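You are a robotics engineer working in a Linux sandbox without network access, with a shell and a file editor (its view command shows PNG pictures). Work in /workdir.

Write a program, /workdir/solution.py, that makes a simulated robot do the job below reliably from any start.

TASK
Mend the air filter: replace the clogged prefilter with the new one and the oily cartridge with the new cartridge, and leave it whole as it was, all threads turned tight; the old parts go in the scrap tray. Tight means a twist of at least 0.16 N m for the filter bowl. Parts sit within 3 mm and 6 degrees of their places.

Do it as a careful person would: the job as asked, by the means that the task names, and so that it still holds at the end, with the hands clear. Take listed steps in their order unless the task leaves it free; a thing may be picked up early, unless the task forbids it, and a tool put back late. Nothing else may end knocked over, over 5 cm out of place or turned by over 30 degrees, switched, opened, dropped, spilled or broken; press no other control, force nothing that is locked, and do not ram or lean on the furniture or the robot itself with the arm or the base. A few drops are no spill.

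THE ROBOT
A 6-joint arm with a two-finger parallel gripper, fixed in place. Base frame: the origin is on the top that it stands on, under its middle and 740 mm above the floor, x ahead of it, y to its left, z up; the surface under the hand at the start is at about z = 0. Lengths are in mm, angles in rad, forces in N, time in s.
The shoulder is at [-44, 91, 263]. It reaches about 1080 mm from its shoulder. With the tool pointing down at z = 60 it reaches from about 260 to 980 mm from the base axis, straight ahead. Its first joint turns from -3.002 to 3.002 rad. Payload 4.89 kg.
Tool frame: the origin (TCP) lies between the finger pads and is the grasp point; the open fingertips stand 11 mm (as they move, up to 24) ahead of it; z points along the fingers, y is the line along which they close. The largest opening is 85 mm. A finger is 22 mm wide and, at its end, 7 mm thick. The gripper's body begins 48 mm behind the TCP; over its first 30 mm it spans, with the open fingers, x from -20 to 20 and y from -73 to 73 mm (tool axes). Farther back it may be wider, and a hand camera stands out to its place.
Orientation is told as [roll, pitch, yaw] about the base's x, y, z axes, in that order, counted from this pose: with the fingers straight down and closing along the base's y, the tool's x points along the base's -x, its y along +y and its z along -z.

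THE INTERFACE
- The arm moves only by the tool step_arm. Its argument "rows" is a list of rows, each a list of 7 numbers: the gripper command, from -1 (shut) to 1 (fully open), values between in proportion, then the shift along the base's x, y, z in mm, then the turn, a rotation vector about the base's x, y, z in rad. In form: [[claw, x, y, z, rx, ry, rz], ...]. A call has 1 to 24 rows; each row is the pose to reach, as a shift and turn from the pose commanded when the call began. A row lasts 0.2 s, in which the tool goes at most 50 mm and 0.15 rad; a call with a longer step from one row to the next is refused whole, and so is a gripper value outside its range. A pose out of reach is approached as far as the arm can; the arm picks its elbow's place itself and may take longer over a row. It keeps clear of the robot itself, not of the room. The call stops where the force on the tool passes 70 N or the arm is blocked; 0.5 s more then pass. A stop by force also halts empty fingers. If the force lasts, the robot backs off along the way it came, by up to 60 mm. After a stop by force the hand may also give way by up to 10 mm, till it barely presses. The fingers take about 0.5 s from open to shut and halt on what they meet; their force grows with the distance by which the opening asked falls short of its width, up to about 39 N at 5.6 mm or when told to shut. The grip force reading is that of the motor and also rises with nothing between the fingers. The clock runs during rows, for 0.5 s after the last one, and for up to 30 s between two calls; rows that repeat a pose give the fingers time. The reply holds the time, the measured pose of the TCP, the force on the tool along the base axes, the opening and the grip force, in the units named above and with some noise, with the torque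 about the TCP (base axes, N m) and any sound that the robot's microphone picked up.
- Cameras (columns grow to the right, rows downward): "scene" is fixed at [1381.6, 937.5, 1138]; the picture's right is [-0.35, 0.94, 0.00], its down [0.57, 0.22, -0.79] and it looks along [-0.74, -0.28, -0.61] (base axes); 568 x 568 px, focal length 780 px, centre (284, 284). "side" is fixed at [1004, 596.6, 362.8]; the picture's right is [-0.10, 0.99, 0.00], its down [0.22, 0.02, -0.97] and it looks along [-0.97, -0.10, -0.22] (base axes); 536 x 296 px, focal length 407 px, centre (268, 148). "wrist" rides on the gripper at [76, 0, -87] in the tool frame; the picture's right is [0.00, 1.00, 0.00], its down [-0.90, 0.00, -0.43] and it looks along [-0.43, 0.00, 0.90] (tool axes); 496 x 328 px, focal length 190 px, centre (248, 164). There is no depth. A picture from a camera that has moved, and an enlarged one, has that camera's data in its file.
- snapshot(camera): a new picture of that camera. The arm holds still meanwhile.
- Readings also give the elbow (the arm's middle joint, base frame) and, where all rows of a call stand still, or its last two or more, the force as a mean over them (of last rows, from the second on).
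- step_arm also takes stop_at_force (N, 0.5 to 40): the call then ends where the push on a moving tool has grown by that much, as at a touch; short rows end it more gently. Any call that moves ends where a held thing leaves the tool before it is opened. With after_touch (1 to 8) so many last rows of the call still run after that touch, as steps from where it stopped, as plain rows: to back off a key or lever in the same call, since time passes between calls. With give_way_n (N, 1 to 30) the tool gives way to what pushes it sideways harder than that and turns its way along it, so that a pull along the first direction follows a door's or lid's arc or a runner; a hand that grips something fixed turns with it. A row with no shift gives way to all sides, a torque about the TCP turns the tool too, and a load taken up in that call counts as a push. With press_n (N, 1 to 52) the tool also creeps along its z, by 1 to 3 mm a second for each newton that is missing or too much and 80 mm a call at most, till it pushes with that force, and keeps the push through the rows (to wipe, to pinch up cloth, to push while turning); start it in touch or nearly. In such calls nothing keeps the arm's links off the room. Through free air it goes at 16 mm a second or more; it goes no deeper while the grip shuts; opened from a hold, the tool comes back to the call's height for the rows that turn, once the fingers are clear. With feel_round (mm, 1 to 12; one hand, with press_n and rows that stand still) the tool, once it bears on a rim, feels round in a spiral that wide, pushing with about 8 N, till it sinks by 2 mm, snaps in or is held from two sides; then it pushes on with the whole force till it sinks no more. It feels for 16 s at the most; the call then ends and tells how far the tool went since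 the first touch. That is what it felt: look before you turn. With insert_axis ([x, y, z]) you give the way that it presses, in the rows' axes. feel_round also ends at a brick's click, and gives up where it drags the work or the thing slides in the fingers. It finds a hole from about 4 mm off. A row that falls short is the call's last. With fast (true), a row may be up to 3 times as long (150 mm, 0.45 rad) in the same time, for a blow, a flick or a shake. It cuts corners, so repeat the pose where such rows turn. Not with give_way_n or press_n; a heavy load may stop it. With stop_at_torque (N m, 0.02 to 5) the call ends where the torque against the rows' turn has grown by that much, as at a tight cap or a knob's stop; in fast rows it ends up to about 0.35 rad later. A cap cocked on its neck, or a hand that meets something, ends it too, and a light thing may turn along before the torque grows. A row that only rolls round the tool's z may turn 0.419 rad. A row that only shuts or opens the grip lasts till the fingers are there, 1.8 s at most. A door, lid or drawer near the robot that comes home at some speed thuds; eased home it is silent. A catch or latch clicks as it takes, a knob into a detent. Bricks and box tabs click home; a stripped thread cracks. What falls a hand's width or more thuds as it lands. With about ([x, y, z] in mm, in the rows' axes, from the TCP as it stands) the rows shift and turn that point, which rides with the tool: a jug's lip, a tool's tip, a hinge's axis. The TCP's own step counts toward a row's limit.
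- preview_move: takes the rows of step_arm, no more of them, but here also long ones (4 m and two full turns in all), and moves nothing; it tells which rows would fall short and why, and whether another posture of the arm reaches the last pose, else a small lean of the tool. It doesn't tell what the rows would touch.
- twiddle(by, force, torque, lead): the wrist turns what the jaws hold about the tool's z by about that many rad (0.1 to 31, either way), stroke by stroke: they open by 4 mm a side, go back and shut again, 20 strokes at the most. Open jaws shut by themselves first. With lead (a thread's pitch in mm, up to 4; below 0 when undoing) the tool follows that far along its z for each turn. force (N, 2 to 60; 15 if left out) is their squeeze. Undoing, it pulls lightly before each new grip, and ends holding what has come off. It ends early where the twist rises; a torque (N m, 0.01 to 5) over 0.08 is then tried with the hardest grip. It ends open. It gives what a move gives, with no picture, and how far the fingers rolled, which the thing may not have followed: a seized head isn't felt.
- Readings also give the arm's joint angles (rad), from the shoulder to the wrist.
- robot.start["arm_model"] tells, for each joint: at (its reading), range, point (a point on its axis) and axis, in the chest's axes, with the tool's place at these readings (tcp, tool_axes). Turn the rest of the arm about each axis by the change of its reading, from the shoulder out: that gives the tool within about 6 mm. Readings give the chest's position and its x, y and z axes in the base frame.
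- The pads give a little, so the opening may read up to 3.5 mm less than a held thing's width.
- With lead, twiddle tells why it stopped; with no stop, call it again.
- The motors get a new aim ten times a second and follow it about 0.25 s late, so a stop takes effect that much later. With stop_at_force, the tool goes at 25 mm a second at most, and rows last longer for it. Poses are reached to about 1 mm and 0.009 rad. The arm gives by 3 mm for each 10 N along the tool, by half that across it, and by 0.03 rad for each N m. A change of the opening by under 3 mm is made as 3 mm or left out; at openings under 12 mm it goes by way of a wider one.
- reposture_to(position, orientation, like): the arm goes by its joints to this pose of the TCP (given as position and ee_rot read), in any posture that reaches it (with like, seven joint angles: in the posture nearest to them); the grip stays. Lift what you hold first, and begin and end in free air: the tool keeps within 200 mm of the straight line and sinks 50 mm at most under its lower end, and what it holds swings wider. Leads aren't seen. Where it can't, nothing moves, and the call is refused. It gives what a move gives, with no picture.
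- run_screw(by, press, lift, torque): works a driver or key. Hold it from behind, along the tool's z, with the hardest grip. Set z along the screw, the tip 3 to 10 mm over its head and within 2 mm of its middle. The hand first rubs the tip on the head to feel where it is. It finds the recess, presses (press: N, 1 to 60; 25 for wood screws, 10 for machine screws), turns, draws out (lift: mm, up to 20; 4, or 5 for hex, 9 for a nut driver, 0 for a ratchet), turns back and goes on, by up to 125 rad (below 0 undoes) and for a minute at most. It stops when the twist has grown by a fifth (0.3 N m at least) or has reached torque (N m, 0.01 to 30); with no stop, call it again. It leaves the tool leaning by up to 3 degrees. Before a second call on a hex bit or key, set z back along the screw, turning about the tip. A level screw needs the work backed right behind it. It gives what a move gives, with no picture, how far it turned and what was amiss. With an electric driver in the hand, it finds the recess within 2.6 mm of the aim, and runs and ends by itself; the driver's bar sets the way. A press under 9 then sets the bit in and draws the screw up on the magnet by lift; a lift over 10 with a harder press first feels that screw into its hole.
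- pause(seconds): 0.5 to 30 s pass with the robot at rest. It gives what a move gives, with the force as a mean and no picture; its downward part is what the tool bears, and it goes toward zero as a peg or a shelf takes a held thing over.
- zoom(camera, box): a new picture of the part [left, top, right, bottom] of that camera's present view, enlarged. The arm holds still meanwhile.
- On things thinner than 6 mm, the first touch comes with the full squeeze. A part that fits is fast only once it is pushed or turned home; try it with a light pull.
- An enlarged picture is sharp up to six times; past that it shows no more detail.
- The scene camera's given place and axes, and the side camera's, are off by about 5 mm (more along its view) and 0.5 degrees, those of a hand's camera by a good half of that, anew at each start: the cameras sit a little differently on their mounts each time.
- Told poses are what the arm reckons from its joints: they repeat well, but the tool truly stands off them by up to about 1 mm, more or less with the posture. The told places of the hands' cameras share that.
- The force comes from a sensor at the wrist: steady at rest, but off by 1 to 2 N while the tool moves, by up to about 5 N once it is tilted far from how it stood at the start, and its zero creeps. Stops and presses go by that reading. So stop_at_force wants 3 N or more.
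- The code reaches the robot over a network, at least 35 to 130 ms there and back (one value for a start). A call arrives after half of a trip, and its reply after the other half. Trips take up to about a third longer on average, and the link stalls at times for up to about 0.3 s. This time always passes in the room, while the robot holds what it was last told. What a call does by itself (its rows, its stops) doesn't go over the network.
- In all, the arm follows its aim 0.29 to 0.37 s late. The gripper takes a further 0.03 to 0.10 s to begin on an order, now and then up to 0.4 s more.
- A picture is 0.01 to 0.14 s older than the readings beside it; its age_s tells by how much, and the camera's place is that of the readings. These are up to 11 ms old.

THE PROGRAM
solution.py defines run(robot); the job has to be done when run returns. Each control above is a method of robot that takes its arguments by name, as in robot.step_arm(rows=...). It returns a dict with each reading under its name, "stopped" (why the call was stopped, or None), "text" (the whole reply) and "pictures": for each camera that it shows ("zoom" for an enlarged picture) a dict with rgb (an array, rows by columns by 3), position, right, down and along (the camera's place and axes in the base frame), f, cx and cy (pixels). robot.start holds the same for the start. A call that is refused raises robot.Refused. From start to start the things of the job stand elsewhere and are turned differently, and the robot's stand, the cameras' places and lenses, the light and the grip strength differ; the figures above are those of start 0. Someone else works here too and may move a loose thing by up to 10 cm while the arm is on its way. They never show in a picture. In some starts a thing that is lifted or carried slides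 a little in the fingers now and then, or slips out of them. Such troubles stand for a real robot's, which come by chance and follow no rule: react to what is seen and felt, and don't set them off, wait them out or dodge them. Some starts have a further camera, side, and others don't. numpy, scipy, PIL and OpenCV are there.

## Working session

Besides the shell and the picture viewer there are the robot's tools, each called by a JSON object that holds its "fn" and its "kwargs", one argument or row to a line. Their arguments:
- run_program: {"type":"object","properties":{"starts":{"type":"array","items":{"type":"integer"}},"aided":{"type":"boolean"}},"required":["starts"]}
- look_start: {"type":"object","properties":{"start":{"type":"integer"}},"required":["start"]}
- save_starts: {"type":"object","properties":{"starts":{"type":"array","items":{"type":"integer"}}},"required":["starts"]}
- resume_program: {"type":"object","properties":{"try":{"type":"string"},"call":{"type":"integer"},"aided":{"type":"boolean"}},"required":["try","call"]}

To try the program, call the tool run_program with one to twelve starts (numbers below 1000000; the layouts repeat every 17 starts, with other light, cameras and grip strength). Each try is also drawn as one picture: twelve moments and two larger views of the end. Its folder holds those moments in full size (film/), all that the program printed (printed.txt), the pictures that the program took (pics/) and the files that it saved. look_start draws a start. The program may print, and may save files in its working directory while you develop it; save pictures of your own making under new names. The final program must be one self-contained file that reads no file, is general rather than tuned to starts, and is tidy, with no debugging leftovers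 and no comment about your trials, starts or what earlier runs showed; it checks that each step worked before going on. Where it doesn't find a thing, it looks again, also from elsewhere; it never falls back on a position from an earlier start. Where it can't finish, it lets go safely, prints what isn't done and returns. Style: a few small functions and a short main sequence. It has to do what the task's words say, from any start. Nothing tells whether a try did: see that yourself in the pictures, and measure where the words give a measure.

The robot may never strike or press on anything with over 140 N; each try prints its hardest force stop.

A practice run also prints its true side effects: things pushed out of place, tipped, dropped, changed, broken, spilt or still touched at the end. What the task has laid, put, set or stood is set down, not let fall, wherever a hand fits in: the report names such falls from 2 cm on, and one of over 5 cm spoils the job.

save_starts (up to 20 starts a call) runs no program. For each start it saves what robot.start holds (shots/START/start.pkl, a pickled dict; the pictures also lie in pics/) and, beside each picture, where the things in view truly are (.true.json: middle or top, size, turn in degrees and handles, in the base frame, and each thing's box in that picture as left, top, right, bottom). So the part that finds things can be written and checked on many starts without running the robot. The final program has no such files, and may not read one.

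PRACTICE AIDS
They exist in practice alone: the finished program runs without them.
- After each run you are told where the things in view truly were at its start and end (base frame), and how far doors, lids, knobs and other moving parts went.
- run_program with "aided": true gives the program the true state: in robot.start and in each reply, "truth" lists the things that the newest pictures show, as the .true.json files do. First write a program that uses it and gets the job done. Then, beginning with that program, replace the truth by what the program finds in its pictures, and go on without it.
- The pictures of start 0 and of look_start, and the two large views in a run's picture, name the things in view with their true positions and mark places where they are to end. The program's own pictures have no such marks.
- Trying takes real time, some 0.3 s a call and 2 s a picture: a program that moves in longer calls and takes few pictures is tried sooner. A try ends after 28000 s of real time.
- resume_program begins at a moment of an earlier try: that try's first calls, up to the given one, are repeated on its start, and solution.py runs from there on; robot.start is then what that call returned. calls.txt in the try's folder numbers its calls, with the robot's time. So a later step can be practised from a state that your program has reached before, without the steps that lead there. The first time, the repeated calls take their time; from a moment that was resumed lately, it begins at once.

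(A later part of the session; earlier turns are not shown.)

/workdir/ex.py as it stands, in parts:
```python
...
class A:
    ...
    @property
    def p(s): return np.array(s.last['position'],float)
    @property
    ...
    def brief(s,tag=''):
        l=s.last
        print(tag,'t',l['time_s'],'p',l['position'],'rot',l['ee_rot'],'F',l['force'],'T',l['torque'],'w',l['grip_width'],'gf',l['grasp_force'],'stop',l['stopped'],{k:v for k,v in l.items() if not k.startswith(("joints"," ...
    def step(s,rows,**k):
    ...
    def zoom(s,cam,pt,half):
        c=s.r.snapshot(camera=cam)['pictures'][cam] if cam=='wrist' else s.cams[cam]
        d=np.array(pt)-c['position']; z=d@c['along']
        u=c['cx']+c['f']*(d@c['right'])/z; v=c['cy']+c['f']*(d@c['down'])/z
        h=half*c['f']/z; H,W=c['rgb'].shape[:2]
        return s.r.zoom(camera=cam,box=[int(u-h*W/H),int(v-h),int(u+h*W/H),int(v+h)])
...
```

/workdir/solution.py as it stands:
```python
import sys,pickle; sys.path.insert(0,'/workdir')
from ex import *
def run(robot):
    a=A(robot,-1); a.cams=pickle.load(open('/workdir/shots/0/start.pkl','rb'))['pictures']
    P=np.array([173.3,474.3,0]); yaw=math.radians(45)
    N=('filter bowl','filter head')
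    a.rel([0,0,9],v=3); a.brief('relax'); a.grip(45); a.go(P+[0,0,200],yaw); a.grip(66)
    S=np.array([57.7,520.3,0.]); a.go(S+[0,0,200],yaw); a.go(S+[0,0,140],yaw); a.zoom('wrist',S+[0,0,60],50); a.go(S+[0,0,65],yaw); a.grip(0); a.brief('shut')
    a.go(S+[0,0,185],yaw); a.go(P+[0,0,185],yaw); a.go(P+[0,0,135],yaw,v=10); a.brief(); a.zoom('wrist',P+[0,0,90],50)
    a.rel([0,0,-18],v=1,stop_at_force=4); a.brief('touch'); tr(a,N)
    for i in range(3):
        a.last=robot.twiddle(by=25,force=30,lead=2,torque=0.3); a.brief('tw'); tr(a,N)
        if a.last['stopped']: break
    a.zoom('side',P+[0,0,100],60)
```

```bash
cd /workdir; cat > aided.py <<'E'
import math, pickle, time
import numpy as np
from scipy.spatial.transform import Rotation as Rot

def wrap(a): return (a+math.pi)%(2*math.pi)-math.pi
class Arm:
    def __init__(s,robot):
        s.robot=robot; s.state=robot.start; s.claw=1.0; s.sync(); s.heard=[]
    @property
    def pos(s): return np.array(s.state['position'],float)
    @property
    def rot(s): return Rot.from_euler('xyz',s.state['ee_rot'])
    def sync(s): s.aim=s.pos; s.aim_rot=s.rot
    def rows(s,rows,**k):
        s.state=s.robot.step_arm(rows=[[s.claw]+[float(x) for x in r] for r in rows],**k)
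        if 'heard' in s.state: print('   heard',s.state['heard'],s.state['time_s'])
        if s.state['stopped']:
            if 'stop_at_force' not in k: print('   STOP',s.state['stopped'])
            s.aim=np.array([s.aim[0],s.aim[1],s.pos[2]]) if 'stop_at_force' in k else s.pos
        else:
            s.aim=s.aim+rows[-1][:3]; s.aim_rot=Rot.from_rotvec(rows[-1][3:])*s.aim_rot
        return s.state
    def go(s,p,yaw=None,v=40,**k):
        e=s.aim_rot.as_euler('xyz'); dy=0 if yaw is None else wrap(yaw-e[2])
        j=s.state['joint angles'][6]
        if abs(j-dy)>2.95: dy-=math.copysign(2*math.pi,dy)
        p0=s.aim.copy(); d=np.array(p,float)-p0
        n=max(1,math.ceil(max(np.linalg.norm(d)/v,abs(dy)/0.14)))
        for a in range(0,n,24):
            rows=[]
            for i in range(a+1,min(n,a+24)+1):
                f=i/n; q=Rot.from_euler('xyz',[e[0]*(1-f),e[1]*(1-f),e[2]+dy*f])*s.aim_rot.inv()
                rows.append(np.r_[p0+d*f-s.aim,q.as_rotvec()])
            s.rows(rows,**k)
            if s.state['stopped']: return False
        if not k and abs(s.state['force'][2])<2.5:
            s.aim=s.aim+0.3*(s.pos-s.aim)
            s.aim_rot=Rot.from_rotvec(0.3*(s.rot*s.aim_rot.inv()).as_rotvec())*s.aim_rot
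        return True
    def z(s,z,v=40,**k): return s.go([s.aim[0],s.aim[1],z],None,v,**k)
    def grip(s,w):
        s.claw=max(-1,min(1,w/42.5-1)); s.rows([np.zeros(6)]); return s.state['grip_width']
    def brief(s,tag):
        l=s.state
        print(tag,'t',l['time_s'],'p',l['position'],l['ee_rot'],'F',l['force'],'T',l['torque'][2],'w',l['grip_width'],'gf',l['grasp_force'],(l['stopped'] or '')[:50],l.get('fingers rolled',''),l.get('heard',''))

LOG=[]
class Abort(Exception): pass
def look(a,tag,pt=None,half=40,cam='wrist'):
    r=a.robot.snapshot(camera=cam); c=r['pictures'][cam]
    rec=dict(tag=tag,pic=c,truth=r['truth'],pos=a.state['position'],rot=a.state['ee_rot'],w=a.state['grip_width'],t=r['time_s'])
    if pt is not None:
        d=np.array(pt)-c['position']; z=d@c['along']
        u=c['cx']+c['f']*(d@c['right'])/z; v=c['cy']+c['f']*(d@c['down'])/z
        H,W=c['rgb'].shape[:2]; h=min(H/2,max(H/12,half*c['f']/z)); w=h*W/H
        u=min(max(u,w),W-w); v=min(max(v,h),H-h)
        rec['zoom']=a.robot.zoom(camera=cam,box=[int(u-w),int(v-h),int(u+w),int(v+h)])['pictures']['zoom']
    LOG.append(rec); return r['truth']
def near(T,name,p=None):
    c=[t for t in T if t['name']==name]
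    if not c: return None
    return c[0] if p is None else min(c,key=lambda t:np.linalg.norm(np.array(t.get('centre',t.get('top')))-p))
def C(t): return np.array(t.get('centre',t.get('top')),float)
K={'filter bowl':dict(off=58,h=95,w=46.5,open=66),'baffle':dict(off=28,h=15,w=20.7,open=45)}
EL=dict(off=33,h=34,w=26,open=50)
def inhand(a,name,tag,pic=True):
    k=K.get(name,EL)
    T=look(a,tag,a.pos+[0,0,-k['off']+k['h']/2-15] if pic else None,45)
    t=near(T,name,a.pos+[0,0,-k['off']+k['h']/2])
    rel=None if t is None else np.round(a.rot.inv().apply(C(t)-a.pos)+[0,0,k['off']-k['h']/2],1)
    print('  inhand',tag,name,rel,t and t['tilt'],'w',a.state['grip_width'],'t',a.state['time_s'])
    if a.state['grip_width']<10:
        time.sleep(2)
        T=look(a,'drop',None); T=look(a,'drop',a.pos*[1,1,0],150,'scene')
        print('DROPPED',name,'from',a.pos,[(t['centre'],t['tilt'],t['yaw']) for t in T if t['name']==name]); raise Abort
    return a.rot.apply(rel*[1,1,0]) if rel is not None else np.zeros(3)
def run(robot):
    try: job(robot)
    except Abort: pass
    finally: pickle.dump(LOG,open('log.pkl','wb'))
def job(robot):
    a=Arm(robot); T=robot.start['truth']
    posts=[C(near(T,n))*[1,1,0] for n in ('clogged prefilter','oily cartridge')]
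    U=posts[1]-posts[0]; U/=np.linalg.norm(U); V=np.array([-U[1],U[0],0]); th=math.atan2(U[1],U[0]); H=(posts[0]+posts[1])/2
    Z=np.array([0,0,1.])
    a.z(340); a.go(H+V*20+U*40+Z*340,th); look(a,'survey')
    for z,dy in ((260,0),(180,0),(180,1.57),(260,1.57),(260,-1.57),(180,-1.57)):
        yy=th+dy; a.go(H+Z*z,yy); look(a,'calib',H+Z*110,70)
    a.go(H+Z*220,th)
    def park(taken):
        T=look(a,'scene',None,cam='scene')
        obs=[C(t)*[1,1,0] for t in T if t['name'] in('new prefilter','new cartridge','baffle','filter bowl') and t['centre'][2]<70]+taken
        best=None
        for u in range(-260,200,10):
            for v in (-50,-20,10,40,70,100,120):
                p=H+U*u+V*v
                dh=math.hypot(max(abs(u)-103,0),max(abs(v)-50,0)); dt=math.hypot(max(abs(u-215)-55,0),max(abs(v-110)-45,0))
                cl=min([dh+15,dt+15]+[np.linalg.norm(p-o)-15 for o in obs])
                if -103-140<u and abs(v)<70 and u>103: cl=min(cl,dh-40)
                sc=min(cl,75)-0.05*np.linalg.norm(p-a.pos*[1,1,0])
                if best is None or sc>best[0]: best=(sc,p)
        return best[1]
    def put(name,S,floor,yaw):
        k=K.get(name,EL); zt=max(a.aim[2],160+k['off']); a.z(zt); a.go(S+Z*zt,yaw); a.z(floor+k['off']+25); inhand(a,name,'over place')
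        a.z(floor+k['off']-6,v=2.5,stop_at_force=4); a.brief(' set')
        a.grip(k['open']-6); a.z(200)
    def take(name,p):
        k=K.get(name,EL)
        for i in range(3):
            T=look(a,'scene',None,cam='scene'); t=near(T,name,p)
            if t is not None: 
                if np.linalg.norm((C(t)-p)[:2])>4: print('MOVED (before)',name,p,C(t))
                p=C(t)
            q=p*[1,1,0]; others=[C(o) for o in T if o['name'] in('new prefilter','new cartridge','baffle','filter bowl') and np.linalg.norm(C(o)-p)>5]
            best=None
            for dy in np.arange(-3,3.01,0.2618):
                yaw=th+dy; X=-np.array([math.cos(yaw),math.sin(yaw),0]); Y=np.array([-math.sin(yaw),math.cos(yaw),0])
                if abs(wrap(math.atan2(q[1],q[0])-0.25-yaw))>2.6: continue
                cl=60
                for o in others:
                    pts=[q+Y*s*r for s in(-1,1) for r in((30,45) if o[2]<50 else (30,50,70))]+([q+X*80,q+X*50] if o[2]>50 else [])
                    cl=min([cl]+[np.linalg.norm((o-x)[:2])-(13 if o[2]<50 else 30) for x in pts])
                for s in(-1,1):
                    x=q+Y*s*42-H; cl=min(cl,math.hypot(max(abs(x@U)-103,0),max(abs(x@V)-30,0)))
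                cl=min(cl,230-(q+X*95-H)@V)
                sc=min(cl,30)-2*abs(dy)
                if best is None or sc>best[0]: best=(sc,yaw)
            yaw=best[1]
            a.z(max(a.aim[2],200)); a.grip(k['open']); a.go(q+Z*a.aim[2],yaw); look(a,'far '+name)
            a.z(6+k['h']+45); T=look(a,'hover '+name,p,35 if k['h']<50 else 60); t=near(T,name,p)
            if t is None or np.linalg.norm((C(t)-p)[:2])>4: print('MOVED (hover)',name,p,t and C(t)); continue
            a.go(C(t)*[1,1,0]+Z*(6+k['off']),v=20); w=a.grip(0); a.brief(' took '+name)
            if w>10: return
            print('MISSED',name); a.grip(k['open'])
        raise Abort
    def post(i,tag):
        T=look(a,tag,posts[i]+Z*90,45); t=near(T,'filter head')
        if t is not None:
            y=math.radians(t['yaw']); q=C(t)*[1,1,0]+np.array([math.cos(y),math.sin(y),0])*(84*i-42)
            if np.linalg.norm(q-posts[i])>0.9: print('  head moved',posts[i],q)
            posts[i]=q
        return posts[i]
    for i,(old,new) in enumerate((('clogged prefilter','new prefilter'),('oily cartridge','new cartridge'))):
        a.z(200); a.grip(66); a.go(posts[i]+Z*200,th); a.z(175); P=post(i,'bowl on'); a.go(P+Z*114,v=20); a.grip(0); a.brief('bowl')
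        for n in range(4):
            a.state=robot.twiddle(by=-25,force=30,lead=-2); a.brief(' undo')
            if a.state['grasp_force']>5: break
        a.sync(); a.claw=-1; a.z(185,v=15); inhand(a,'filter bowl','lifted')
        Sb=park([]); put('filter bowl',Sb,6,th)
        a.grip(45); a.go(posts[i]+Z*200,th); a.z(150); P=post(i,'baffle on'); a.go(P+Z*127,v=10); a.grip(0)
        for n in range(8):
            a.z(a.aim[2]+2,v=2); a.brief(' pull')
            if a.pos[2]>131: break
        a.z(160,v=10); inhand(a,'baffle','lifted'); Sf=park([Sb]); put('baffle',Sf,6,th)
        a.grip(50); a.go(posts[i]+Z*200,th); a.z(145); P=post(i,'old on'); a.go(P+Z*98,v=15); a.grip(0); a.brief('old'); a.z(155,v=15); inhand(a,old,'lifted')
        T=look(a,'scene',None,cam='scene'); tr=C(near(T,'f scrap'))*[1,1,0]
        put(old,tr+U*(22-44*i),10,th)
        take(new,C(near(robot.start['truth'],new))); a.z(195); a.go(posts[i]+Z*195,th); a.z(152); P=post(i,'bare'); d=inhand(a,new,'over post')
        a.go(P-d+Z*150); a.z(92,v=2.5,stop_at_force=5); a.brief('new'); a.grip(45); a.z(145); post(i,'new on')
        take('baffle',Sf+Z*13); a.z(190); a.go(posts[i]+Z*190,th); a.z(150); P=post(i,'baffle over'); d=inhand(a,'baffle','over post')
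        a.go(P-d+Z*145); a.z(124,v=1.5,stop_at_force=4); a.brief('baffle')
        a.rows([np.zeros(6)]*10,press_n=30); a.brief(' press')
        a.rows([np.zeros(6)]*5,press_n=2); a.brief(' ease'); a.sync()
        a.grip(45); a.z(200)
        take('filter bowl',Sb+Z*54); a.z(220); a.go(posts[i]+Z*220,th); a.z(180); P=post(i,'bowl over'); d=inhand(a,'filter bowl','over post')
        a.go(P-d+Z*135,v=10); look(a,'bowl low',P+Z*75,45); a.z(112,v=1.5,stop_at_force=4); a.brief('bowl')
        for n in range(3):
            a.state=robot.twiddle(by=25,force=30,lead=2,torque=0.25); a.brief(' screw')
            if a.state['stopped']: break
        a.sync(); a.claw=0.55; a.z(200)
    a.go(H+Z*260,th); look(a,'end',H+Z*80,90)
E
cp aided.py solution.py
```

```text
(no output)
```

{"fn": "run_program", "kwargs": {
  "starts": [1,2,7,10],
  "aided": true
}}

```text
start 1: the program crashed; ended at 3 s after 3 calls; force stops 0; side effects: none; picture: runs/009_start1/film.png
truly, at the start (base frame, mm): new prefilter middle [93.0, 412.0, 23.0], turned 158.0 degrees; new cartridge middle [53.0, 435.0, 23.0], turned -126.0 degrees; baffle middle [173.0, 475.0, 107.0], turned 45.0 degrees; filter bowl middle [173.0, 475.0, 104.0], turned 45.0 degrees; baffle middle [233.0, 534.0, 107.0], turned 45.0 degrees; filter bowl middle [233.0, 534.0, 104.0], turned 45.0 degrees; clogged prefilter middle [173.0, 475.0, 82.0], turned 45.0 degrees; oily cartridge middle [233.0, 534.0, 82.0], turned 45.0 degrees; f scrap top [277.0, 734.0, 10.0], turned 45.0 degrees; air filter leaflet middle [-75.0, 660.0, 133.0], turned 47.0 degrees; air filter board middle [171.0, 536.0, 3.0], turned 45.0 degrees; filter head middle [203.0, 504.0, 57.0], turned 45.0 degrees; scrap tray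 middle [277.0, 734.0, 20.0], turned 45.0 degrees
truly, at the end (base frame, mm): new prefilter middle [93.0, 412.0, 23.0], turned 158.0 degrees; new cartridge middle [53.0, 435.0, 23.0], turned -126.0 degrees; baffle middle [173.0, 475.0, 107.0], turned 45.0 degrees; filter bowl middle [173.0, 475.0, 104.0], turned 45.0 degrees; baffle middle [233.0, 534.0, 107.0], turned 45.0 degrees; filter bowl middle [233.0, 534.0, 104.0], turned 45.0 degrees; clogged prefilter middle [173.0, 475.0, 82.0], turned 45.0 degrees; oily cartridge middle [233.0, 534.0, 82.0], turned 45.0 degrees; f scrap top [277.0, 734.0, 10.0], turned 45.0 degrees; filter head middle [203.0, 504.0, 57.0], turned 45.0 degrees; air filter board middle [171.0, 536.0, 3.0], turned 45.0 degrees; scrap tray middle [277.0, 734.0, 20.0], turned 45.0 degrees; air filter leaflet middle [-75.0, 660.0, 133.0], turned 47.0 degrees
Traceback (most recent call last):
  File "solution.py", line 78, in run
    try: job(robot)
         ~~~^^^^^^^
  File "solution.py", line 86, in job
    a.z(340); a.go(H+V*20+U*40+Z*340,th); look(a,'survey')
                                          ~~~~^^^^^^^^^^^^
  File "solution.py", line 51, in look
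    rec=dict(tag=tag,pic=c,truth=r['truth'],pos=a.state['position'],rot=a.state['ee_rot'],w=a.state['grip_width'],t=r['time_s'])
                                                                                                                    ~^^^^^^^^^^
KeyError: 'time_s'

start 2: the program crashed; ended at 5 s after 3 calls; force stops 0; side effects: none; picture: runs/009_start2/film.png
truly, at the start (base frame, mm): new prefilter middle [443.0, -296.0, 23.0], turned 140.0 degrees; new cartridge middle [381.0, -477.0, 23.0], turned 18.0 degrees; baffle middle [263.0, -508.0, 107.0], turned -90.0 degrees; filter bowl middle [263.0, -508.0, 104.0], turned -90.0 degrees; baffle middle [263.0, -592.0, 107.0], turned -90.0 degrees; filter bowl middle [263.0, -592.0, 104.0], turned -90.0 degrees; clogged prefilter middle [263.0, -508.0, 82.0], turned -90.0 degrees; oily cartridge middle [263.0, -592.0, 82.0], turned -90.0 degrees; f scrap top [373.0, -765.0, 10.0], turned -90.0 degrees; filter head middle [263.0, -550.0, 57.0], turned -90.0 degrees; air filter board middle [308.0, -550.0, 3.0], turned -90.0 degrees
truly, at the end (base frame, mm): new prefilter middle [443.0, -296.0, 23.0], turned 140.0 degrees; new cartridge middle [381.0, -477.0, 23.0], turned 18.0 degrees; baffle middle [263.0, -508.0, 107.0], turned -90.0 degrees; filter bowl middle [263.0, -508.0, 104.0], turned -90.0 degrees; baffle middle [263.0, -592.0, 107.0], turned -90.0 degrees; filter bowl middle [263.0, -592.0, 104.0], turned -90.0 degrees; clogged prefilter middle [263.0, -508.0, 82.0], turned -90.0 degrees; oily cartridge middle [263.0, -592.0, 82.0], turned -90.0 degrees; f scrap top [373.0, -765.0, 10.0], turned -90.0 degrees; filter head middle [263.0, -550.0, 57.0],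 turned -90.0 degrees; air filter board middle [308.0, -550.0, 3.0], turned -90.0 degrees; scrap tray middle [373.0, -765.0, 20.0], turned -90.0 degrees; air filter leaflet middle [569.0, -551.0, 133.0], turned -90.0 degrees
Traceback (most recent call last):
  File "solution.py", line 78, in run
    try: job(robot)
         ~~~^^^^^^^
  File "solution.py", line 86, in job
    a.z(340); a.go(H+V*20+U*40+Z*340,th); look(a,'survey')
                                          ~~~~^^^^^^^^^^^^
  File "solution.py", line 51, in look
    rec=dict(tag=tag,pic=c,truth=r['truth'],pos=a.state['position'],rot=a.state['ee_rot'],w=a.state['grip_width'],t=r['time_s'])
                                                                                                                    ~^^^^^^^^^^
KeyError: 'time_s'

start 7: the program crashed; ended at 6 s after 3 calls; force stops 0; side effects: none; picture: runs/009_start7/film.png
truly, at the start (base frame, mm): new prefilter middle [571.0, -240.0, 23.0], turned 30.0 degrees; new cartridge middle [391.0, -399.0, 23.0], turned -151.0 degrees; baffle middle [392.0, -263.0, 107.0], turned 180.0 degrees; filter bowl middle [392.0, -263.0, 104.0], turned 180.0 degrees; baffle middle [308.0, -263.0, 107.0], turned 180.0 degrees; filter bowl middle [308.0, -263.0, 104.0], turned 180.0 degrees; clogged prefilter middle [392.0, -263.0, 82.0], turned 180.0 degrees; oily cartridge middle [308.0, -263.0, 82.0], turned 180.0 degrees; f scrap top [135.0, -373.0, 10.0], turned 180.0 degrees; filter head middle [350.0, -263.0, 57.0], turned 180.0 degrees; air filter leaflet middle [340.0, -573.0, 133.0], turned 179.0 degrees; air filter board middle [350.0, -308.0, 3.0], turned 180.0 degrees
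truly, at the end (base frame, mm): new prefilter middle [571.0, -240.0, 23.0], turned 30.0 degrees; new cartridge middle [391.0, -399.0, 23.0], turned -151.0 degrees; baffle middle [392.0, -263.0, 107.0], turned 180.0 degrees; filter bowl middle [392.0, -263.0, 104.0], turned 180.0 degrees; baffle middle [308.0, -263.0, 107.0], turned 180.0 degrees; filter bowl middle [308.0, -263.0, 104.0], turned 180.0 degrees; clogged prefilter middle [392.0, -263.0, 82.0], turned 180.0 degrees; oily cartridge middle [308.0, -263.0, 82.0], turned 180.0 degrees; f scrap top [135.0, -373.0, 10.0], turned 180.0 degrees; filter head middle [350.0, -263.0, 57.0], turned 180.0 degrees; air filter board middle [350.0, -308.0, 3.0], turned 180.0 degrees; scrap tray middle [135.0, -373.0, 20.0], turned 180.0 degrees; air filter leaflet middle [340.0, -573.0, 133.0], turned 179.0 degrees
Traceback (most recent call last):
  File "solution.py", line 78, in run
    try: job(robot)
         ~~~^^^^^^^
  File "solution.py", line 86, in job
    a.z(340); a.go(H+V*20+U*40+Z*340,th); look(a,'survey')
                                          ~~~~^^^^^^^^^^^^
  File "solution.py", line 51, in look
    rec=dict(tag=tag,pic=c,truth=r['truth'],pos=a.state['position'],rot=a.state['ee_rot'],w=a.state['grip_width'],t=r['time_s'])
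                                                                                                                    ~^^^^^^^^^^
KeyError: 'time_s'

start 10: the program crashed; ended at 6 s after 3 calls; force stops 0; side effects: none; picture: runs/009_start10/film.png
truly, at the start (base frame, mm): new prefilter middle [576.0, -376.0, 23.0], turned 3.0 degrees; new cartridge middle [500.0, -336.0, 23.0], turned -144.0 degrees; baffle middle [392.0, -213.0, 107.0], turned 180.0 degrees; filter bowl middle [392.0, -213.0, 104.0], turned 180.0 degrees; baffle middle [308.0, -213.0, 107.0], turned 180.0 degrees; filter bowl middle [308.0, -213.0, 104.0], turned 180.0 degrees; clogged prefilter middle [392.0, -213.0, 82.0], turned 180.0 degrees; oily cartridge middle [308.0, -213.0, 82.0], turned 180.0 degrees; f scrap top [135.0, -323.0, 10.0], turned 180.0 degrees; air filter leaflet middle [322.0, -523.0, 133.0], turned 177.0 degrees; filter head middle [350.0, -213.0, 57.0], turned 180.0 degrees; air filter board middle [350.0, -258.0, 3.0], turned 180.0 degrees
truly, at the end (base frame, mm): new prefilter middle [576.0, -376.0, 23.0], turned 3.0 degrees; new cartridge middle [500.0, -336.0, 23.0], turned -144.0 degrees; baffle middle [392.0, -213.0, 107.0], turned 180.0 degrees; filter bowl middle [392.0, -213.0, 104.0], turned 180.0 degrees; baffle middle [308.0, -213.0, 107.0], turned 180.0 degrees; filter bowl middle [308.0, -213.0, 104.0], turned 180.0 degrees; clogged prefilter middle [392.0, -213.0, 82.0], turned 180.0 degrees; oily cartridge middle [308.0, -213.0, 82.0], turned 180.0 degrees; f scrap top [135.0, -323.0, 10.0], turned 180.0 degrees; filter head middle [350.0, -213.0, 57.0], turned 180.0 degrees; air filter board middle [350.0, -258.0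, 3.0], turned 180.0 degrees; scrap tray middle [135.0, -323.0, 20.0], turned 180.0 degrees; air filter leaflet middle [322.0, -523.0, 133.0], turned 177.0 degrees
Traceback (most recent call last):
  File "solution.py", line 78, in run
    try: job(robot)
         ~~~^^^^^^^
  File "solution.py", line 86, in job
    a.z(340); a.go(H+V*20+U*40+Z*340,th); look(a,'survey')
                                          ~~~~^^^^^^^^^^^^
  File "solution.py", line 51, in look
    rec=dict(tag=tag,pic=c,truth=r['truth'],pos=a.state['position'],rot=a.state['ee_rot'],w=a.state['grip_width'],t=r['time_s'])
                                                                                                                    ~^^^^^^^^^^
KeyError: 'time_s'
```

```bash
cd /workdir; sed -i "s/t=r\['time_s'\])/t=a.state['time_s'])/" aided.py; python3 - <<'E'
s=open('/workdir/aided.py').read()
s=s.replace("def wrap(a)","import builtins\n_f=open('out.txt','w')\ndef print(*a): builtins.print(*a,file=_f,flush=True)\ndef wrap(a)",1)
open('/workdir/aided.py','w').write(s)
E
cp aided.py solution.py
```

```text
(no output)
```

{"fn": "run_program", "kwargs": {
  "starts": [1,2,7],
  "aided": true
}}

```text
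start 1: the program ran to its end; ended at 610 s after 289 calls; force stops 0; side effects: none; picture: runs/010_start1/film.png
truly, at the start (base frame, mm): new prefilter middle [93.0, 412.0, 23.0], turned 158.0 degrees; new cartridge middle [53.0, 435.0, 23.0], turned -126.0 degrees; baffle middle [173.0, 475.0, 107.0], turned 45.0 degrees; filter bowl middle [173.0, 475.0, 104.0], turned 45.0 degrees; baffle middle [233.0, 534.0, 107.0], turned 45.0 degrees; filter bowl middle [233.0, 534.0, 104.0], turned 45.0 degrees; clogged prefilter middle [173.0, 475.0, 82.0], turned 45.0 degrees; oily cartridge middle [233.0, 534.0, 82.0], turned 45.0 degrees; f scrap top [277.0, 734.0, 10.0], turned 45.0 degrees; air filter leaflet middle [-75.0, 660.0, 133.0], turned 47.0 degrees; air filter board middle [171.0, 536.0, 3.0], turned 45.0 degrees; filter head middle [203.0, 504.0, 57.0], turned 45.0 degrees; scrap tray middle [277.0, 734.0, 20.0], turned 45.0 degrees
truly, at the end (base frame, mm): new prefilter middle [173.0, 474.0, 82.0], turned -165.0 degrees; new cartridge middle [232.0, 533.0, 82.0], turned -112.0 degrees; baffle middle [173.0, 474.0, 107.0], turned -100.0 degrees; filter bowl middle [173.0, 474.0, 104.0], turned 28.0 degrees; baffle middle [233.0, 533.0, 107.0], turned 67.0 degrees; filter bowl middle [233.0, 533.0, 104.0], turned 74.0 degrees; clogged prefilter middle [293.0, 749.0, 27.0], turned 45.0 degrees; oily cartridge middle [262.0, 719.0, 27.0], turned 44.0 degrees; f scrap top [277.0, 734.0, 10.0], turned 45.0 degrees; filter head middle [203.0, 503.0, 57.0], turned 45.0 degrees; air filter board middle [171.0, 536.0, 3.0], turned 45.0 degrees; scrap tray middle [277.0, 734.0, 20.0], turned 45.0 degrees; air filter leaflet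 middle [-75.0, 660.0, 133.0], turned 47.0 degrees

start 2: the program ran to its end; ended at 646 s after 288 calls; force stops 0; side effects: none; picture: runs/010_start2/film.png
truly, at the start (base frame, mm): new prefilter middle [443.0, -296.0, 23.0], turned 140.0 degrees; new cartridge middle [381.0, -477.0, 23.0], turned 18.0 degrees; baffle middle [263.0, -508.0, 107.0], turned -90.0 degrees; filter bowl middle [263.0, -508.0, 104.0], turned -90.0 degrees; baffle middle [263.0, -592.0, 107.0], turned -90.0 degrees; filter bowl middle [263.0, -592.0, 104.0], turned -90.0 degrees; clogged prefilter middle [263.0, -508.0, 82.0], turned -90.0 degrees; oily cartridge middle [263.0, -592.0, 82.0], turned -90.0 degrees; f scrap top [373.0, -765.0, 10.0], turned -90.0 degrees; filter head middle [263.0, -550.0, 57.0], turned -90.0 degrees; air filter board middle [308.0, -550.0, 3.0], turned -90.0 degrees
truly, at the end (base frame, mm): new prefilter middle [263.0, -508.0, 82.0], turned 147.0 degrees; new cartridge middle [263.0, -592.0, 82.0], turned 24.0 degrees; baffle middle [263.0, -507.0, 107.0], turned -68.0 degrees; filter bowl middle [263.0, -507.0, 104.0], turned -75.0 degrees; baffle middle [263.0, -591.0, 107.0], turned -82.0 degrees; filter bowl middle [263.0, -591.0, 104.0], turned -57.0 degrees; clogged prefilter middle [373.0, -787.0, 27.0], turned -90.0 degrees; oily cartridge middle [372.0, -743.0, 27.0], turned -90.0 degrees; f scrap top [373.0, -765.0, 10.0], turned -90.0 degrees; filter head middle [263.0, -549.0, 57.0], turned -90.0 degrees; air filter board middle [308.0, -550.0, 3.0], turned -90.0 degrees; scrap tray middle [373.0, -765.0, 20.0], turned -90.0 degrees; air filter leaflet middle [569.0, -551.0, 133.0], turned -90.0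 degrees

start 7: the program crashed; ended at 190 s after 78 calls; force stops 0; side effects: f old0 is still touched; picture: runs/010_start7/film.png
truly, at the start (base frame, mm): new prefilter middle [571.0, -240.0, 23.0], turned 30.0 degrees; new cartridge middle [391.0, -399.0, 23.0], turned -151.0 degrees; baffle middle [392.0, -263.0, 107.0], turned 180.0 degrees; filter bowl middle [392.0, -263.0, 104.0], turned 180.0 degrees; baffle middle [308.0, -263.0, 107.0], turned 180.0 degrees; filter bowl middle [308.0, -263.0, 104.0], turned 180.0 degrees; clogged prefilter middle [392.0, -263.0, 82.0], turned 180.0 degrees; oily cartridge middle [308.0, -263.0, 82.0], turned 180.0 degrees; f scrap top [135.0, -373.0, 10.0], turned 180.0 degrees; filter head middle [350.0, -263.0, 57.0], turned 180.0 degrees; air filter leaflet middle [340.0, -573.0, 133.0], turned 179.0 degrees; air filter board middle [350.0, -308.0, 3.0], turned 180.0 degrees
truly, at the end (base frame, mm): new prefilter middle [571.0, -240.0, 23.0], turned 30.0 degrees; new cartridge middle [391.0, -399.0, 23.0], turned -150.0 degrees; baffle middle [299.0, -383.0, 13.0], turned -178.0 degrees; filter bowl middle [512.0, -333.0, 54.0], turned -22.0 degrees; baffle middle [308.0, -264.0, 107.0], turned -179.0 degrees; filter bowl middle [308.0, -264.0, 104.0], turned -179.0 degrees; clogged prefilter middle [391.0, -262.0, 139.0], turned -179.0 degrees; oily cartridge middle [308.0, -264.0, 82.0], turned -179.0 degrees; filter head middle [350.0, -263.0, 57.0], turned -179.0 degrees; air filter board middle [350.0, -308.0, 3.0], turned -180.0 degrees; scrap tray middle [135.0, -373.0, 20.0], turned -180.0 degrees; air filter leaflet middle [340.0, -573.0, 133.0], turned 179.0 degrees
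Traceback (most recent call last):
  File "solution.py", line 81, in run
    try: job(robot)
         ~~~^^^^^^^
  File "solution.py", line 159, in job
    T=look(a,'scene',None,cam='scene'); tr=C(near(T,'f scrap'))*[1,1,0]
                                           ~^^^^^^^^^^^^^^^^^^^
  File "solution.py", line 66, in C
    def C(t): return np.array(t.get('centre',t.get('top')),float)
                              ^^^^^
AttributeError: 'NoneType' object has no attribute 'get'
```

```bash
cd /workdir; ls runs/010_start1; cut -c1-170 runs/010_start1/out.txt
```

```text
calls.txt
film
film.png
log.pkl
out.txt
pics
printed.txt
solution.py
bowl t 27.3 p [172.8, 474.3, 114.5] [0.0, 0.002, 0.777] F [-2.2, -1.7, 1.2] T 0.02 w 46.4 gf 41.1   
 undo t 90.3 p [172.5, 474.4, 118.9] [-0.009, -0.002, -2.536] F [0.2, -0.1, -0.5] T 0.01 w 67.6 gf 0.1  -12.409 
 undo t 123.0 p [173.7, 473.9, 127.1] [0.002, -0.002, -2.534] F [0.8, -0.3, -0.3] T 0.0 w 46.4 gf 40.0 it has come off its thread and is still held -6.283 
  inhand lifted filter bowl [ 0.5 -0.4 -2.4] 1 w 46.4 t 124.5
  inhand over place filter bowl [-0.3 -0.3 -2.3] 1 w 46.4 t 132.1
 set t 135.2 p [90.0, 562.5, 66.5] [0.002, 0.0, 0.782] F [0.1, -0.4, 0.9] T 0.01 w 46.4 gf 40.5 stopped in row 12: the force on the tool changed b  
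 pull t 144.7 p [173.3, 474.3, 127.3] [0.002, 0.0, 0.773] F [1.1, 0.3, -5.6] T 0.02 w 20.8 gf 40.5   
 pull t 145.6 p [173.2, 474.3, 127.3] [0.002, 0.0, 0.773] F [1.4, 0.9, -12.2] T 0.01 w 20.8 gf 41.1   
   heard pop 146.6
 pull t 146.6 p [173.5, 474.7, 133.7] [0.002, -0.002, 0.773] F [0.9, -0.5, 0.1] T -0.01 w 20.8 gf 40.7   pop
  inhand lifted baffle [-0.2 -0.3 -0.2] 1 w 20.8 t 147.8
  inhand over place baffle [ 0.2 -0.2 -0.2] 1 w 20.8 t 152.0
 set t 155.2 p [154.8, 625.6, 33.8] [-0.004, 0.003, 0.773] F [0.7, -0.7, 0.4] T 0.02 w 20.8 gf 40.7 stopped in row 13: the force on the tool changed b  
old t 164.9 p [174.0, 474.2, 98.3] [0.0, 0.0, 0.782] F [0.4, -0.3, 0.3] T 0.03 w 26.0 gf 40.1   
  inhand lifted clogged prefilter [-0.4  0.6 -0.3] 0 w 26.0 t 166.4
  inhand over place clogged prefilter [-0.1 -0.5 -0.7] 0 w 26.0 t 171.2
 set t 174.3 p [292.9, 749.5, 43.3] [0.004, 0.002, 0.773] F [0.4, -0.9, 0.4] T 0.05 w 26.0 gf 40.4 stopped in row 13: the force on the tool changed b  
 took new prefilter t 186.2 p [92.6, 411.7, 38.6] [0.002, 0.004, 0.138] F [0.9, -0.8, 0.8] T 0.04 w 24.8 gf 40.8   
  inhand over post new prefilter [ 0.6 -0.1  0. ] 0 w 24.8 t 190.4
new t 196.9 p [172.7, 474.4, 97.6] [0.0, 0.002, 0.775] F [0.9, -0.3, 1.1] T 0.01 w 24.8 gf 41.1 stopped in row 24: the force on the tool changed b  
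 took baffle t 209.8 p [155.5, 625.3, 34.3] [0.001, -0.003, -3.009] F [0.8, -1.2, 0.5] T 0.03 w 20.8 gf 40.7   
  inhand over post baffle [-0.2  0.1 -0.7] 0 w 20.8 t 216.5
baffle t 220.8 p [173.6, 474.3, 128.9] [0.0, 0.0, 0.782] F [0.7, -0.3, 0.8] T 0.02 w 20.8 gf 40.8 stopped in row 14: the force on the tool changed b  
   heard snap 223.5
 press t 223.5 p [173.4, 474.7, 126.8] [0.0, -0.002, 0.783] F [-3.2, -7.9, 30.2] T 0.06 w 20.8 gf 41.0   snap
 ease t 225.2 p [173.4, 474.8, 126.8] [0.0, 0.0, 0.782] F [0.4, -1.2, 3.4] T 0.06 w 20.8 gf 40.8   
 took filter bowl t 235.3 p [91.0, 562.0, 63.8] [-0.002, 0.0, 1.183] F [0.1, -1.4, 0.5] T 0.04 w 46.8 gf 40.5   
  inhand over post filter bowl [-0.8  0.3 -0.4] 0 w 46.8 t 239.1
bowl t 244.3 p [173.7, 474.9, 119.0] [0.0, 0.0, 0.771] F [0.8, -0.9, 0.7] T 0.06 w 46.8 gf 40.5 stopped in row 13: the force on the tool changed b  
 screw t 317.2 p [174.1, 474.4, 114.1] [0.009, -0.007, 0.719] F [0.6, -0.9, -0.7] T 0.02 w 69.6 gf 0.1 the twist at the wrist rose to the torque asked fo 15.219 
  head moved [233. 534.   0.] [232.69848481 532.69848481   0.        ]
bowl t 325.7 p [232.4, 532.8, 114.0] [0.005, 0.0, 0.78] F [-1.8, -1.4, 0.8] T 0.03 w 46.4 gf 40.7   
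 undo t 388.1 p [233.2, 533.5, 119.1] [0.01, -0.008, -2.702] F [1.3, -0.6, -0.6] T 0.02 w 67.6 gf 0.0  -12.235 
 undo t 420.5 p [233.7, 534.2, 126.9] [-0.004, 0.0, -2.702] F [1.0, -0.6, -1.2] T 0.0 w 46.4 gf 40.6 it has come off its thread and is still held -6.283 
  inhand lifted filter bowl [ 0.7  0.7 -1.5] 1 w 46.4 t 422.0
  inhand over place filter bowl [ 0.2  0.  -2.4] 2 w 46.4 t 429.4
 set t 432.4 p [147.5, 618.4, 66.7] [0.002, 0.0, 0.782] F [1.0, -1.5, 0.5] T 0.02 w 46.4 gf 40.0 stopped in row 12: the force on the tool changed b  
 pull t 442.1 p [232.7, 532.9, 126.7] [-0.002, 0.002, 0.775] F [1.8, -0.4, -5.4] T 0.0 w 20.8 gf 40.4   
 pull t 443.0 p [232.7, 532.9, 126.7] [-0.002, 0.002, 0.775] F [2.1, 0.0, -11.5] T 0.0 w 20.8 gf 41.2   
   heard pop 443.9
 pull t 443.9 p [232.8, 533.1, 133.2] [-0.002, 0.002, 0.775] F [1.2, -1.5, -0.5] T 0.0 w 20.8 gf 40.3   pop
  inhand lifted baffle [ 0.4 -0.   0. ] 0 w 20.8 t 445.1
  inhand over place baffle [0.6 0.2 0.5] 0 w 20.8 t 449.1
 set t 452.4 p [83.8, 555.2, 33.5] [-0.002, -0.002, 0.775] F [1.5, -1.0, 0.7] T 0.02 w 20.8 gf 40.7 stopped in row 13: the force on the tool changed b  
old t 462.0 p [232.6, 532.6, 98.1] [-0.002, 0.0, 0.784] F [1.4, -1.0, 0.5] T 0.01 w 26.0 gf 41.0   
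  inhand lifted oily cartridge [ 0.6 -0.1  0.2] 0 w 26.0 t 463.5
  inhand over place oily cartridge [ 0.4 -0.3 -0.5] 0 w 26.0 t 467.6
 set t 470.8 p [261.3, 718.9, 43.2] [0.002, 0.0, 0.775] F [1.3, -0.8, 1.6] T 0.03 w 26.0 gf 40.5 stopped in row 13: the force on the tool changed b  
 took new cartridge t 482.2 p [53.0, 435.4, 38.8] [0.003, 0.0, 0.658] F [1.1, -1.4, 0.9] T 0.02 w 24.0 gf 39.6   
  inhand over post new cartridge [0.1 0.3 0. ] 0 w 24.0 t 486.7
new t 493.2 p [232.6, 532.9, 97.8] [-0.002, -0.002, 0.777] F [2.0, -0.8, 0.3] T 0.02 w 24.0 gf 40.0 stopped in row 24: the force on the tool changed b  
 took baffle t 502.9 p [84.2, 555.2, 34.0] [0.0, -0.002, 0.396] F [1.6, -1.3, 0.4] T 0.02 w 20.4 gf 40.5   
  inhand over post baffle [-0.4 -0.6  0.4] 0 w 20.4 t 506.7
baffle t 511.4 p [232.8, 533.3, 128.5] [0.0, 0.003, 0.775] F [2.3, -1.5, 0.9] T 0.03 w 20.4 gf 40.4 stopped in row 15: the force on the tool changed b  
   heard snap 514.1
 press t 514.1 p [233.0, 533.4, 126.6] [0.0, 0.0, 0.775] F [0.1, -8.2, 31.4] T -0.01 w 20.4 gf 40.6   snap
 ease t 515.7 p [233.0, 533.4, 126.6] [0.0, 0.0, 0.775] F [4.1, -0.9, 2.7] T -0.02 w 20.4 gf 40.7   
 took filter bowl t 525.9 p [146.9, 620.4, 64.3] [0.002, -0.002, 0.398] F [0.6, -1.1, 0.1] T 0.02 w 46.8 gf 40.7   
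  inhand over post filter bowl [ 0.1 -0.2 -0.6] 0 w 46.8 t 529.9
bowl t 534.9 p [232.7, 533.1, 119.4] [0.004, -0.003, 0.775] F [1.9, -1.5, -2.3] T 0.0 w 46.8 gf 39.8 stopped in row 12: the force on the tool changed b  
 screw t 607.3 p [233.0, 533.6, 114.5] [0.004, -0.002, 0.747] F [1.4, -1.0, -0.5] T 0.02 w 68.8 gf 0.0 the twist at the wrist rose to the torque asked fo 15.394 
```

```bash
cd /workdir; grep -hE "inhand|MOVED|moved|DROP|pull" runs/010_start2/out.txt | cut -c1-110; echo; grep -hE "inhand|MOVED|moved|DROP|pull|undo" runs/010_start7/out.txt | cut -c1-130; ls -la --time-style=full-iso runs/010_start*/log.pkl runs/010_start*/out.txt; ls runs/010_start1/pics | head -5;  grep -n twiddle runs/010_start1/calls.txt
cat > solution.py <<'E'
import sys; sys.path.insert(0,'/workdir')
from aided import *
def run(robot):
    a=Arm(robot); a.claw=0.55
    P=np.array([172.3,474.0,0]); Z=np.array([0,0,1.])
    a.go(P+Z*118,0.78); a.grip(56); a.go(P+Z*114); a.grip(0); a.brief('shut')
    def turn(d,n,**k):
        a.rows([[0,0,d*i/n*2/(2*math.pi),0,0,d*i/n] for i in range(1,n+1)]+[[0,0,d*2/(2*math.pi),0,0,d]]*2,**k)
        print(round(d,2),a.state['ee_rot'],a.state['torque'],a.state['force'],a.state['position'],a.state['stopped'],a.state.get('heard'))
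    for i in range(10): turn(0.03,1)
    turn(0.5,4)
    turn(-0.5,4)
    for i in range(16):
        turn(-0.03,1)
        if a.state['torque'][2]>0.5: break
    print([(t['name'],t['centre'],t['yaw']) for t in look(a,'x',cam='scene') if t['name'] in ('filter head','filter bowl')])
E
tail -4 runs/008_start0/calls.txt
```

```text
  inhand lifted filter bowl [-0.6  0.3 -1.7] 1 w 46.4 t 129.4
  inhand over place filter bowl [ 0.2 -0.7 -2.7] 1 w 46.4 t 137.5
 pull t 151.7 p [263.4, -508.1, 127.3] [-0.002, 0.004, -1.571] F [0.4, -1.2, -4.9] T 0.0 w 20.8 gf 33.8   
 pull t 152.7 p [263.4, -508.1, 127.4] [-0.002, 0.004, -1.571] F [-0.1, -1.7, -11.6] T -0.01 w 20.8 gf 34.1   
 pull t 153.7 p [263.3, -508.7, 133.4] [0.0, 0.002, -1.57] F [-0.1, 0.1, -0.1] T -0.03 w 20.8 gf 34.3   pop
  inhand lifted baffle [-0.1 -0.9  0.2] 0 w 20.8 t 155.1
  inhand over place baffle [0.  0.  0.2] 0 w 20.8 t 159.9
  inhand lifted clogged prefilter [-0.5 -0.   0.4] 0 w 26.0 t 175.9
  inhand over place clogged prefilter [-0.1 -0.4  0.7] 0 w 26.0 t 181.3
  inhand over post new prefilter [ 0.5 -0.1 -0.4] 0 w 25.2 t 203.3
  inhand over post baffle [-0.3 -0.5  0.3] 0 w 20.4 t 225.8
  inhand over post filter bowl [ 0.8 -0.8 -1. ] 0 w 46.0 t 251.6
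  head moved [ 263. -592.    0.] [ 263. -591.    0.]
  inhand lifted filter bowl [-1.   0.7 -2. ] 1 w 46.4 t 442.7
  inhand over place filter bowl [ 0.4  0.  -3. ] 1 w 46.4 t 450.7
 pull t 464.6 p [263.4, -591.3, 126.7] [-0.002, -0.002, -1.576] F [0.7, -0.8, -4.8] T -0.03 w 20.8 gf 34.0   
 pull t 465.8 p [263.2, -591.5, 131.7] [0.0, -0.002, -1.576] F [0.4, 0.1, -0.4] T -0.03 w 20.8 gf 34.1   pop
  inhand lifted baffle [-0.4 -0.1 -0.8] 0 w 20.8 t 467.1
  inhand over place baffle [0.3 0.2 0. ] 0 w 20.8 t 472.2
  inhand lifted oily cartridge [-0.1 -0.   0.3] 0 w 26.0 t 488.3
  inhand over place oily cartridge [-0.9 -0.7  0. ] 0 w 26.0 t 493.1
  inhand over post new cartridge [-0.7 -1.  -0.4] 0 w 24.4 t 513.1
  inhand over post baffle [-0.8 -0.2 -1.1] 0 w 20.8 t 537.0
  inhand over post filter bowl [ 0.2 -0.  -0.4] 0 w 46.4 t 562.5

 undo t 100.4 p [391.4, -263.3, 119.2] [0.007, 0.007, 1.576] F [0.2, -0.7, -0.3] T 0.01 w 67.6 gf 0.1  -14.155 
 undo t 144.2 p [391.4, -261.3, 125.9] [0.004, 0.002, 1.7] F [0.0, -0.1, -1.3] T 0.0 w 46.8 gf 40.4 it has come off its thread and
  inhand lifted filter bowl [ 0.1 -1.2 -1. ] 1 w 46.8 t 145.7
  inhand over place filter bowl [-0.7 -0.1 -1.6] 1 w 46.8 t 156.8
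 pull t 169.7 p [392.3, -261.8, 127.2] [0.002, -0.002, -3.14] F [0.6, -0.5, -6.3] T 0.01 w 20.8 gf 41.1   
 pull t 170.7 p [392.5, -262.3, 131.5] [0.002, -0.003, -3.14] F [0.7, 0.2, -0.1] T 0.02 w 20.8 gf 40.2   pop
  inhand lifted baffle [ 0.6 -0.2 -0.3] 0 w 20.8 t 172.1
  inhand over place baffle [ 0.9  0.1 -0.5] 0 w 20.8 t 176.2
  inhand lifted clogged prefilter [ 1.2 -0.1  0.5] 0 w 26.0 t 190.2
-rw-r--r-- 1 agent agent 61079936 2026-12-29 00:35:12.579743276 +0000 runs/010_start1/log.pkl
-rw-r--r-- 1 agent agent     6096 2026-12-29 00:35:10.283743166 +0000 runs/010_start1/out.txt
-rw-r--r-- 1 agent agent 61081342 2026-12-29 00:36:35.887747258 +0000 runs/010_start2/log.pkl
-rw-r--r-- 1 agent agent     6054 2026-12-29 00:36:33.023265627 +0000 runs/010_start2/out.txt
-rw-r--r-- 1 agent agent 17103366 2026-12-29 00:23:37.515710047 +0000 runs/010_start7/log.pkl
-rw-r--r-- 1 agent agent     1322 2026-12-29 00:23:36.855710016 +0000 runs/010_start7/out.txt
000_scene.json
000_scene.png
000_side.json
000_side.png
000_wrist.json
31:31 90.3 s twiddle
32:32 123.0 s twiddle
153:153 317.2 s twiddle
163:163 388.1 s twiddle
164:164 420.5 s twiddle
285:285 607.3 s twiddle
136 246.1 s snapshot
137 322.4 s twiddle
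138 322.4 s snapshot
139 322.5 s zoom
```

{"fn": "resume_program", "kwargs": {
  "try": "008_start0",
  "call": 137,
  "aided": true
}}

```text
start 0: the program ran to its end; ended at 361 s after 29 calls; force stops 0; side effects: f bowl0 is still touched; picture: runs/011_start0/film.png
truly, at the start (base frame, mm): new prefilter middle [1.0, 368.0, 23.0], turned -68.0 degrees; new cartridge middle [146.0, 616.0, 23.0], turned -91.0 degrees; baffle middle [173.0, 474.0, 107.0], turned 45.0 degrees; filter bowl middle [173.0, 474.0, 104.0], turned 45.0 degrees; baffle middle [233.0, 534.0, 107.0], turned 45.0 degrees; filter bowl middle [233.0, 534.0, 104.0], turned 45.0 degrees; clogged prefilter middle [173.0, 474.0, 82.0], turned 45.0 degrees; oily cartridge middle [233.0, 534.0, 82.0], turned 45.0 degrees; f scrap top [277.0, 734.0, 10.0], turned 45.0 degrees; filter head middle [203.0, 504.0, 57.0], turned 45.0 degrees; air filter board middle [171.0, 536.0, 3.0], turned 45.0 degrees
truly, at the end (base frame, mm): new prefilter middle [172.0, 474.0, 82.0], turned -69.0 degrees; new cartridge middle [146.0, 616.0, 23.0], turned -91.0 degrees; baffle middle [172.0, 474.0, 107.0], turned 44.0 degrees; filter bowl middle [172.0, 474.0, 104.0], turned 44.0 degrees; baffle middle [232.0, 533.0, 107.0], turned 44.0 degrees; filter bowl middle [232.0, 533.0, 104.0], turned 44.0 degrees; clogged prefilter middle [263.0, 720.0, 27.0], turned 46.0 degrees; oily cartridge middle [232.0, 533.0, 82.0], turned 44.0 degrees; f scrap top [277.0, 734.0, 10.0], turned 45.0 degrees; filter head middle [202.0, 504.0, 57.0], turned 44.0 degrees; air filter board middle [171.0, 536.0, 3.0], turned 45.0 degrees; scrap tray middle [277.0, 734.0, 20.0], turned 45.0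 degrees; air filter leaflet middle [-41.0, 712.0, 133.0], turned 45.0 degrees
```

```bash
cd /workdir; cat runs/011_start0/out.txt | cut -c1-200
```

```text
shut t 327.5 p [171.7, 473.5, 114.6] [-0.002, 0.0, 0.783] F [-0.2, 0.0, 0.3] T 0.04 w 46.5 gf 38.8   
0.03 [-0.002, 0.0, 0.805] [0.02, -0.07, -0.25] [-0.9, 0.0, 0.1] [171.7, 473.5, 114.6] None None
0.03 [-0.002, 0.0, 0.834] [0.0, -0.01, -0.25] [-0.4, 0.1, 0.5] [171.8, 473.4, 114.6] None None
0.03 [-0.002, 0.0, 0.864] [-0.04, -0.02, -0.25] [-0.5, 0.3, 0.3] [171.8, 473.4, 114.6] None None
0.03 [-0.002, -0.002, 0.894] [-0.03, 0.04, -0.23] [0.0, 0.1, 0.5] [171.9, 473.3, 114.6] None None
0.03 [-0.002, -0.001, 0.925] [-0.04, 0.01, -0.22] [-0.1, 0.3, 0.7] [171.9, 473.3, 114.6] None None
0.03 [-0.002, -0.002, 0.958] [-0.04, 0.01, -0.22] [-0.4, -0.9, 2.8] [172.0, 473.3, 114.6] None None
0.03 [-0.002, -0.002, 0.988] [-0.06, 0.0, -0.18] [1.1, -2.8, 1.2] [172.0, 473.3, 114.6] None None
0.03 [-0.002, -0.002, 1.017] [-0.01, 0.01, -0.18] [-0.1, -0.9, 3.0] [172.0, 473.3, 114.6] None None
0.03 [-0.002, -0.002, 1.047] [0.05, -0.02, -0.15] [0.7, -4.0, 3.6] [172.0, 473.4, 114.6] None None
0.03 [-0.002, -0.002, 1.08] [0.06, -0.02, -0.12] [0.7, -4.4, 4.0] [172.1, 473.4, 114.6] None None
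0.5 [-0.003, -0.002, 1.58] [0.02, 0.0, 0.0] [1.8, -3.4, 1.1] [173.0, 473.2, 114.7] None None
-0.5 [-0.002, -0.002, 1.094] [0.08, -0.07, 0.18] [-0.3, -4.2, 3.6] [172.0, 473.5, 114.5] None None
-0.03 [-0.002, -0.002, 1.065] [0.06, -0.05, 0.19] [-0.5, -1.3, 2.4] [171.9, 473.5, 114.5] None None
-0.03 [-0.002, -0.002, 1.033] [-0.01, -0.04, 0.21] [-0.3, 0.2, 0.2] [171.9, 473.5, 114.5] None None
-0.03 [0.0, -0.002, 1.006] [-0.06, 0.02, 0.23] [-0.2, 0.4, 0.4] [171.8, 473.6, 114.5] None None
-0.03 [0.0, -0.001, 0.972] [0.04, -0.02, 0.26] [-0.2, -0.2, 0.7] [171.8, 473.6, 114.5] None None
-0.03 [0.0, -0.002, 0.942] [-0.05, 0.0, 0.27] [-0.1, 0.4, 0.1] [171.7, 473.6, 114.5] None None
-0.03 [0.0, -0.002, 0.916] [-0.01, -0.05, 0.28] [-0.6, 0.0, 0.2] [171.7, 473.7, 114.5] None None
-0.03 [0.0, 0.0, 0.887] [0.03, -0.14, 0.3] [-1.0, 0.1, 0.2] [171.6, 473.7, 114.4] None None
-0.03 [0.0, 0.0, 0.857] [-0.03, 0.0, 0.29] [-0.3, 0.5, 0.8] [171.6, 473.7, 114.4] None None
-0.03 [0.0, 0.0, 0.824] [-0.04, 0.05, 0.32] [0.1, 0.6, 0.6] [171.6, 473.8, 114.4] None None
-0.03 [0.0, 0.0, 0.794] [0.0, 0.08, 0.31] [0.5, 0.1, 0.2] [171.5, 473.8, 114.4] None None
-0.03 [0.002, 0.0, 0.763] [-0.01, 0.03, 0.32] [0.0, 0.2, 0.1] [171.5, 473.9, 114.5] None None
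-0.03 [0.002, 0.0, 0.757] [-0.02, 0.0, 0.97] [0.3, -0.2, 0.3] [171.6, 474.0, 114.7] None None
[('filter bowl', [172.0, 474.0, 104.0], 44.0), ('filter bowl', [232.0, 533.0, 104.0], 44.0), ('filter head', [202.0, 504.0, 57.0], 44.0)]
```

```bash
cd /workdir; sed -i "s/T=look(a,'scene',None,cam='scene'); tr=C(near(T,'f scrap'))\*\[1,1,0\]/T=look(a,'scene',None,cam='scene'); tr=C(near(T,'f scrap') or near(T,'scrap tray') or near(robot.start['truth'],'f scrap'))*[1,1,0]/" aided.py; sed -i "s/if w>10: return/if w>10: a.z(a.aim[2]+40); inhand(a,name,'lifted',False); return/" aided.py; cp aided.py solution.py
```

```text
(no output)
```

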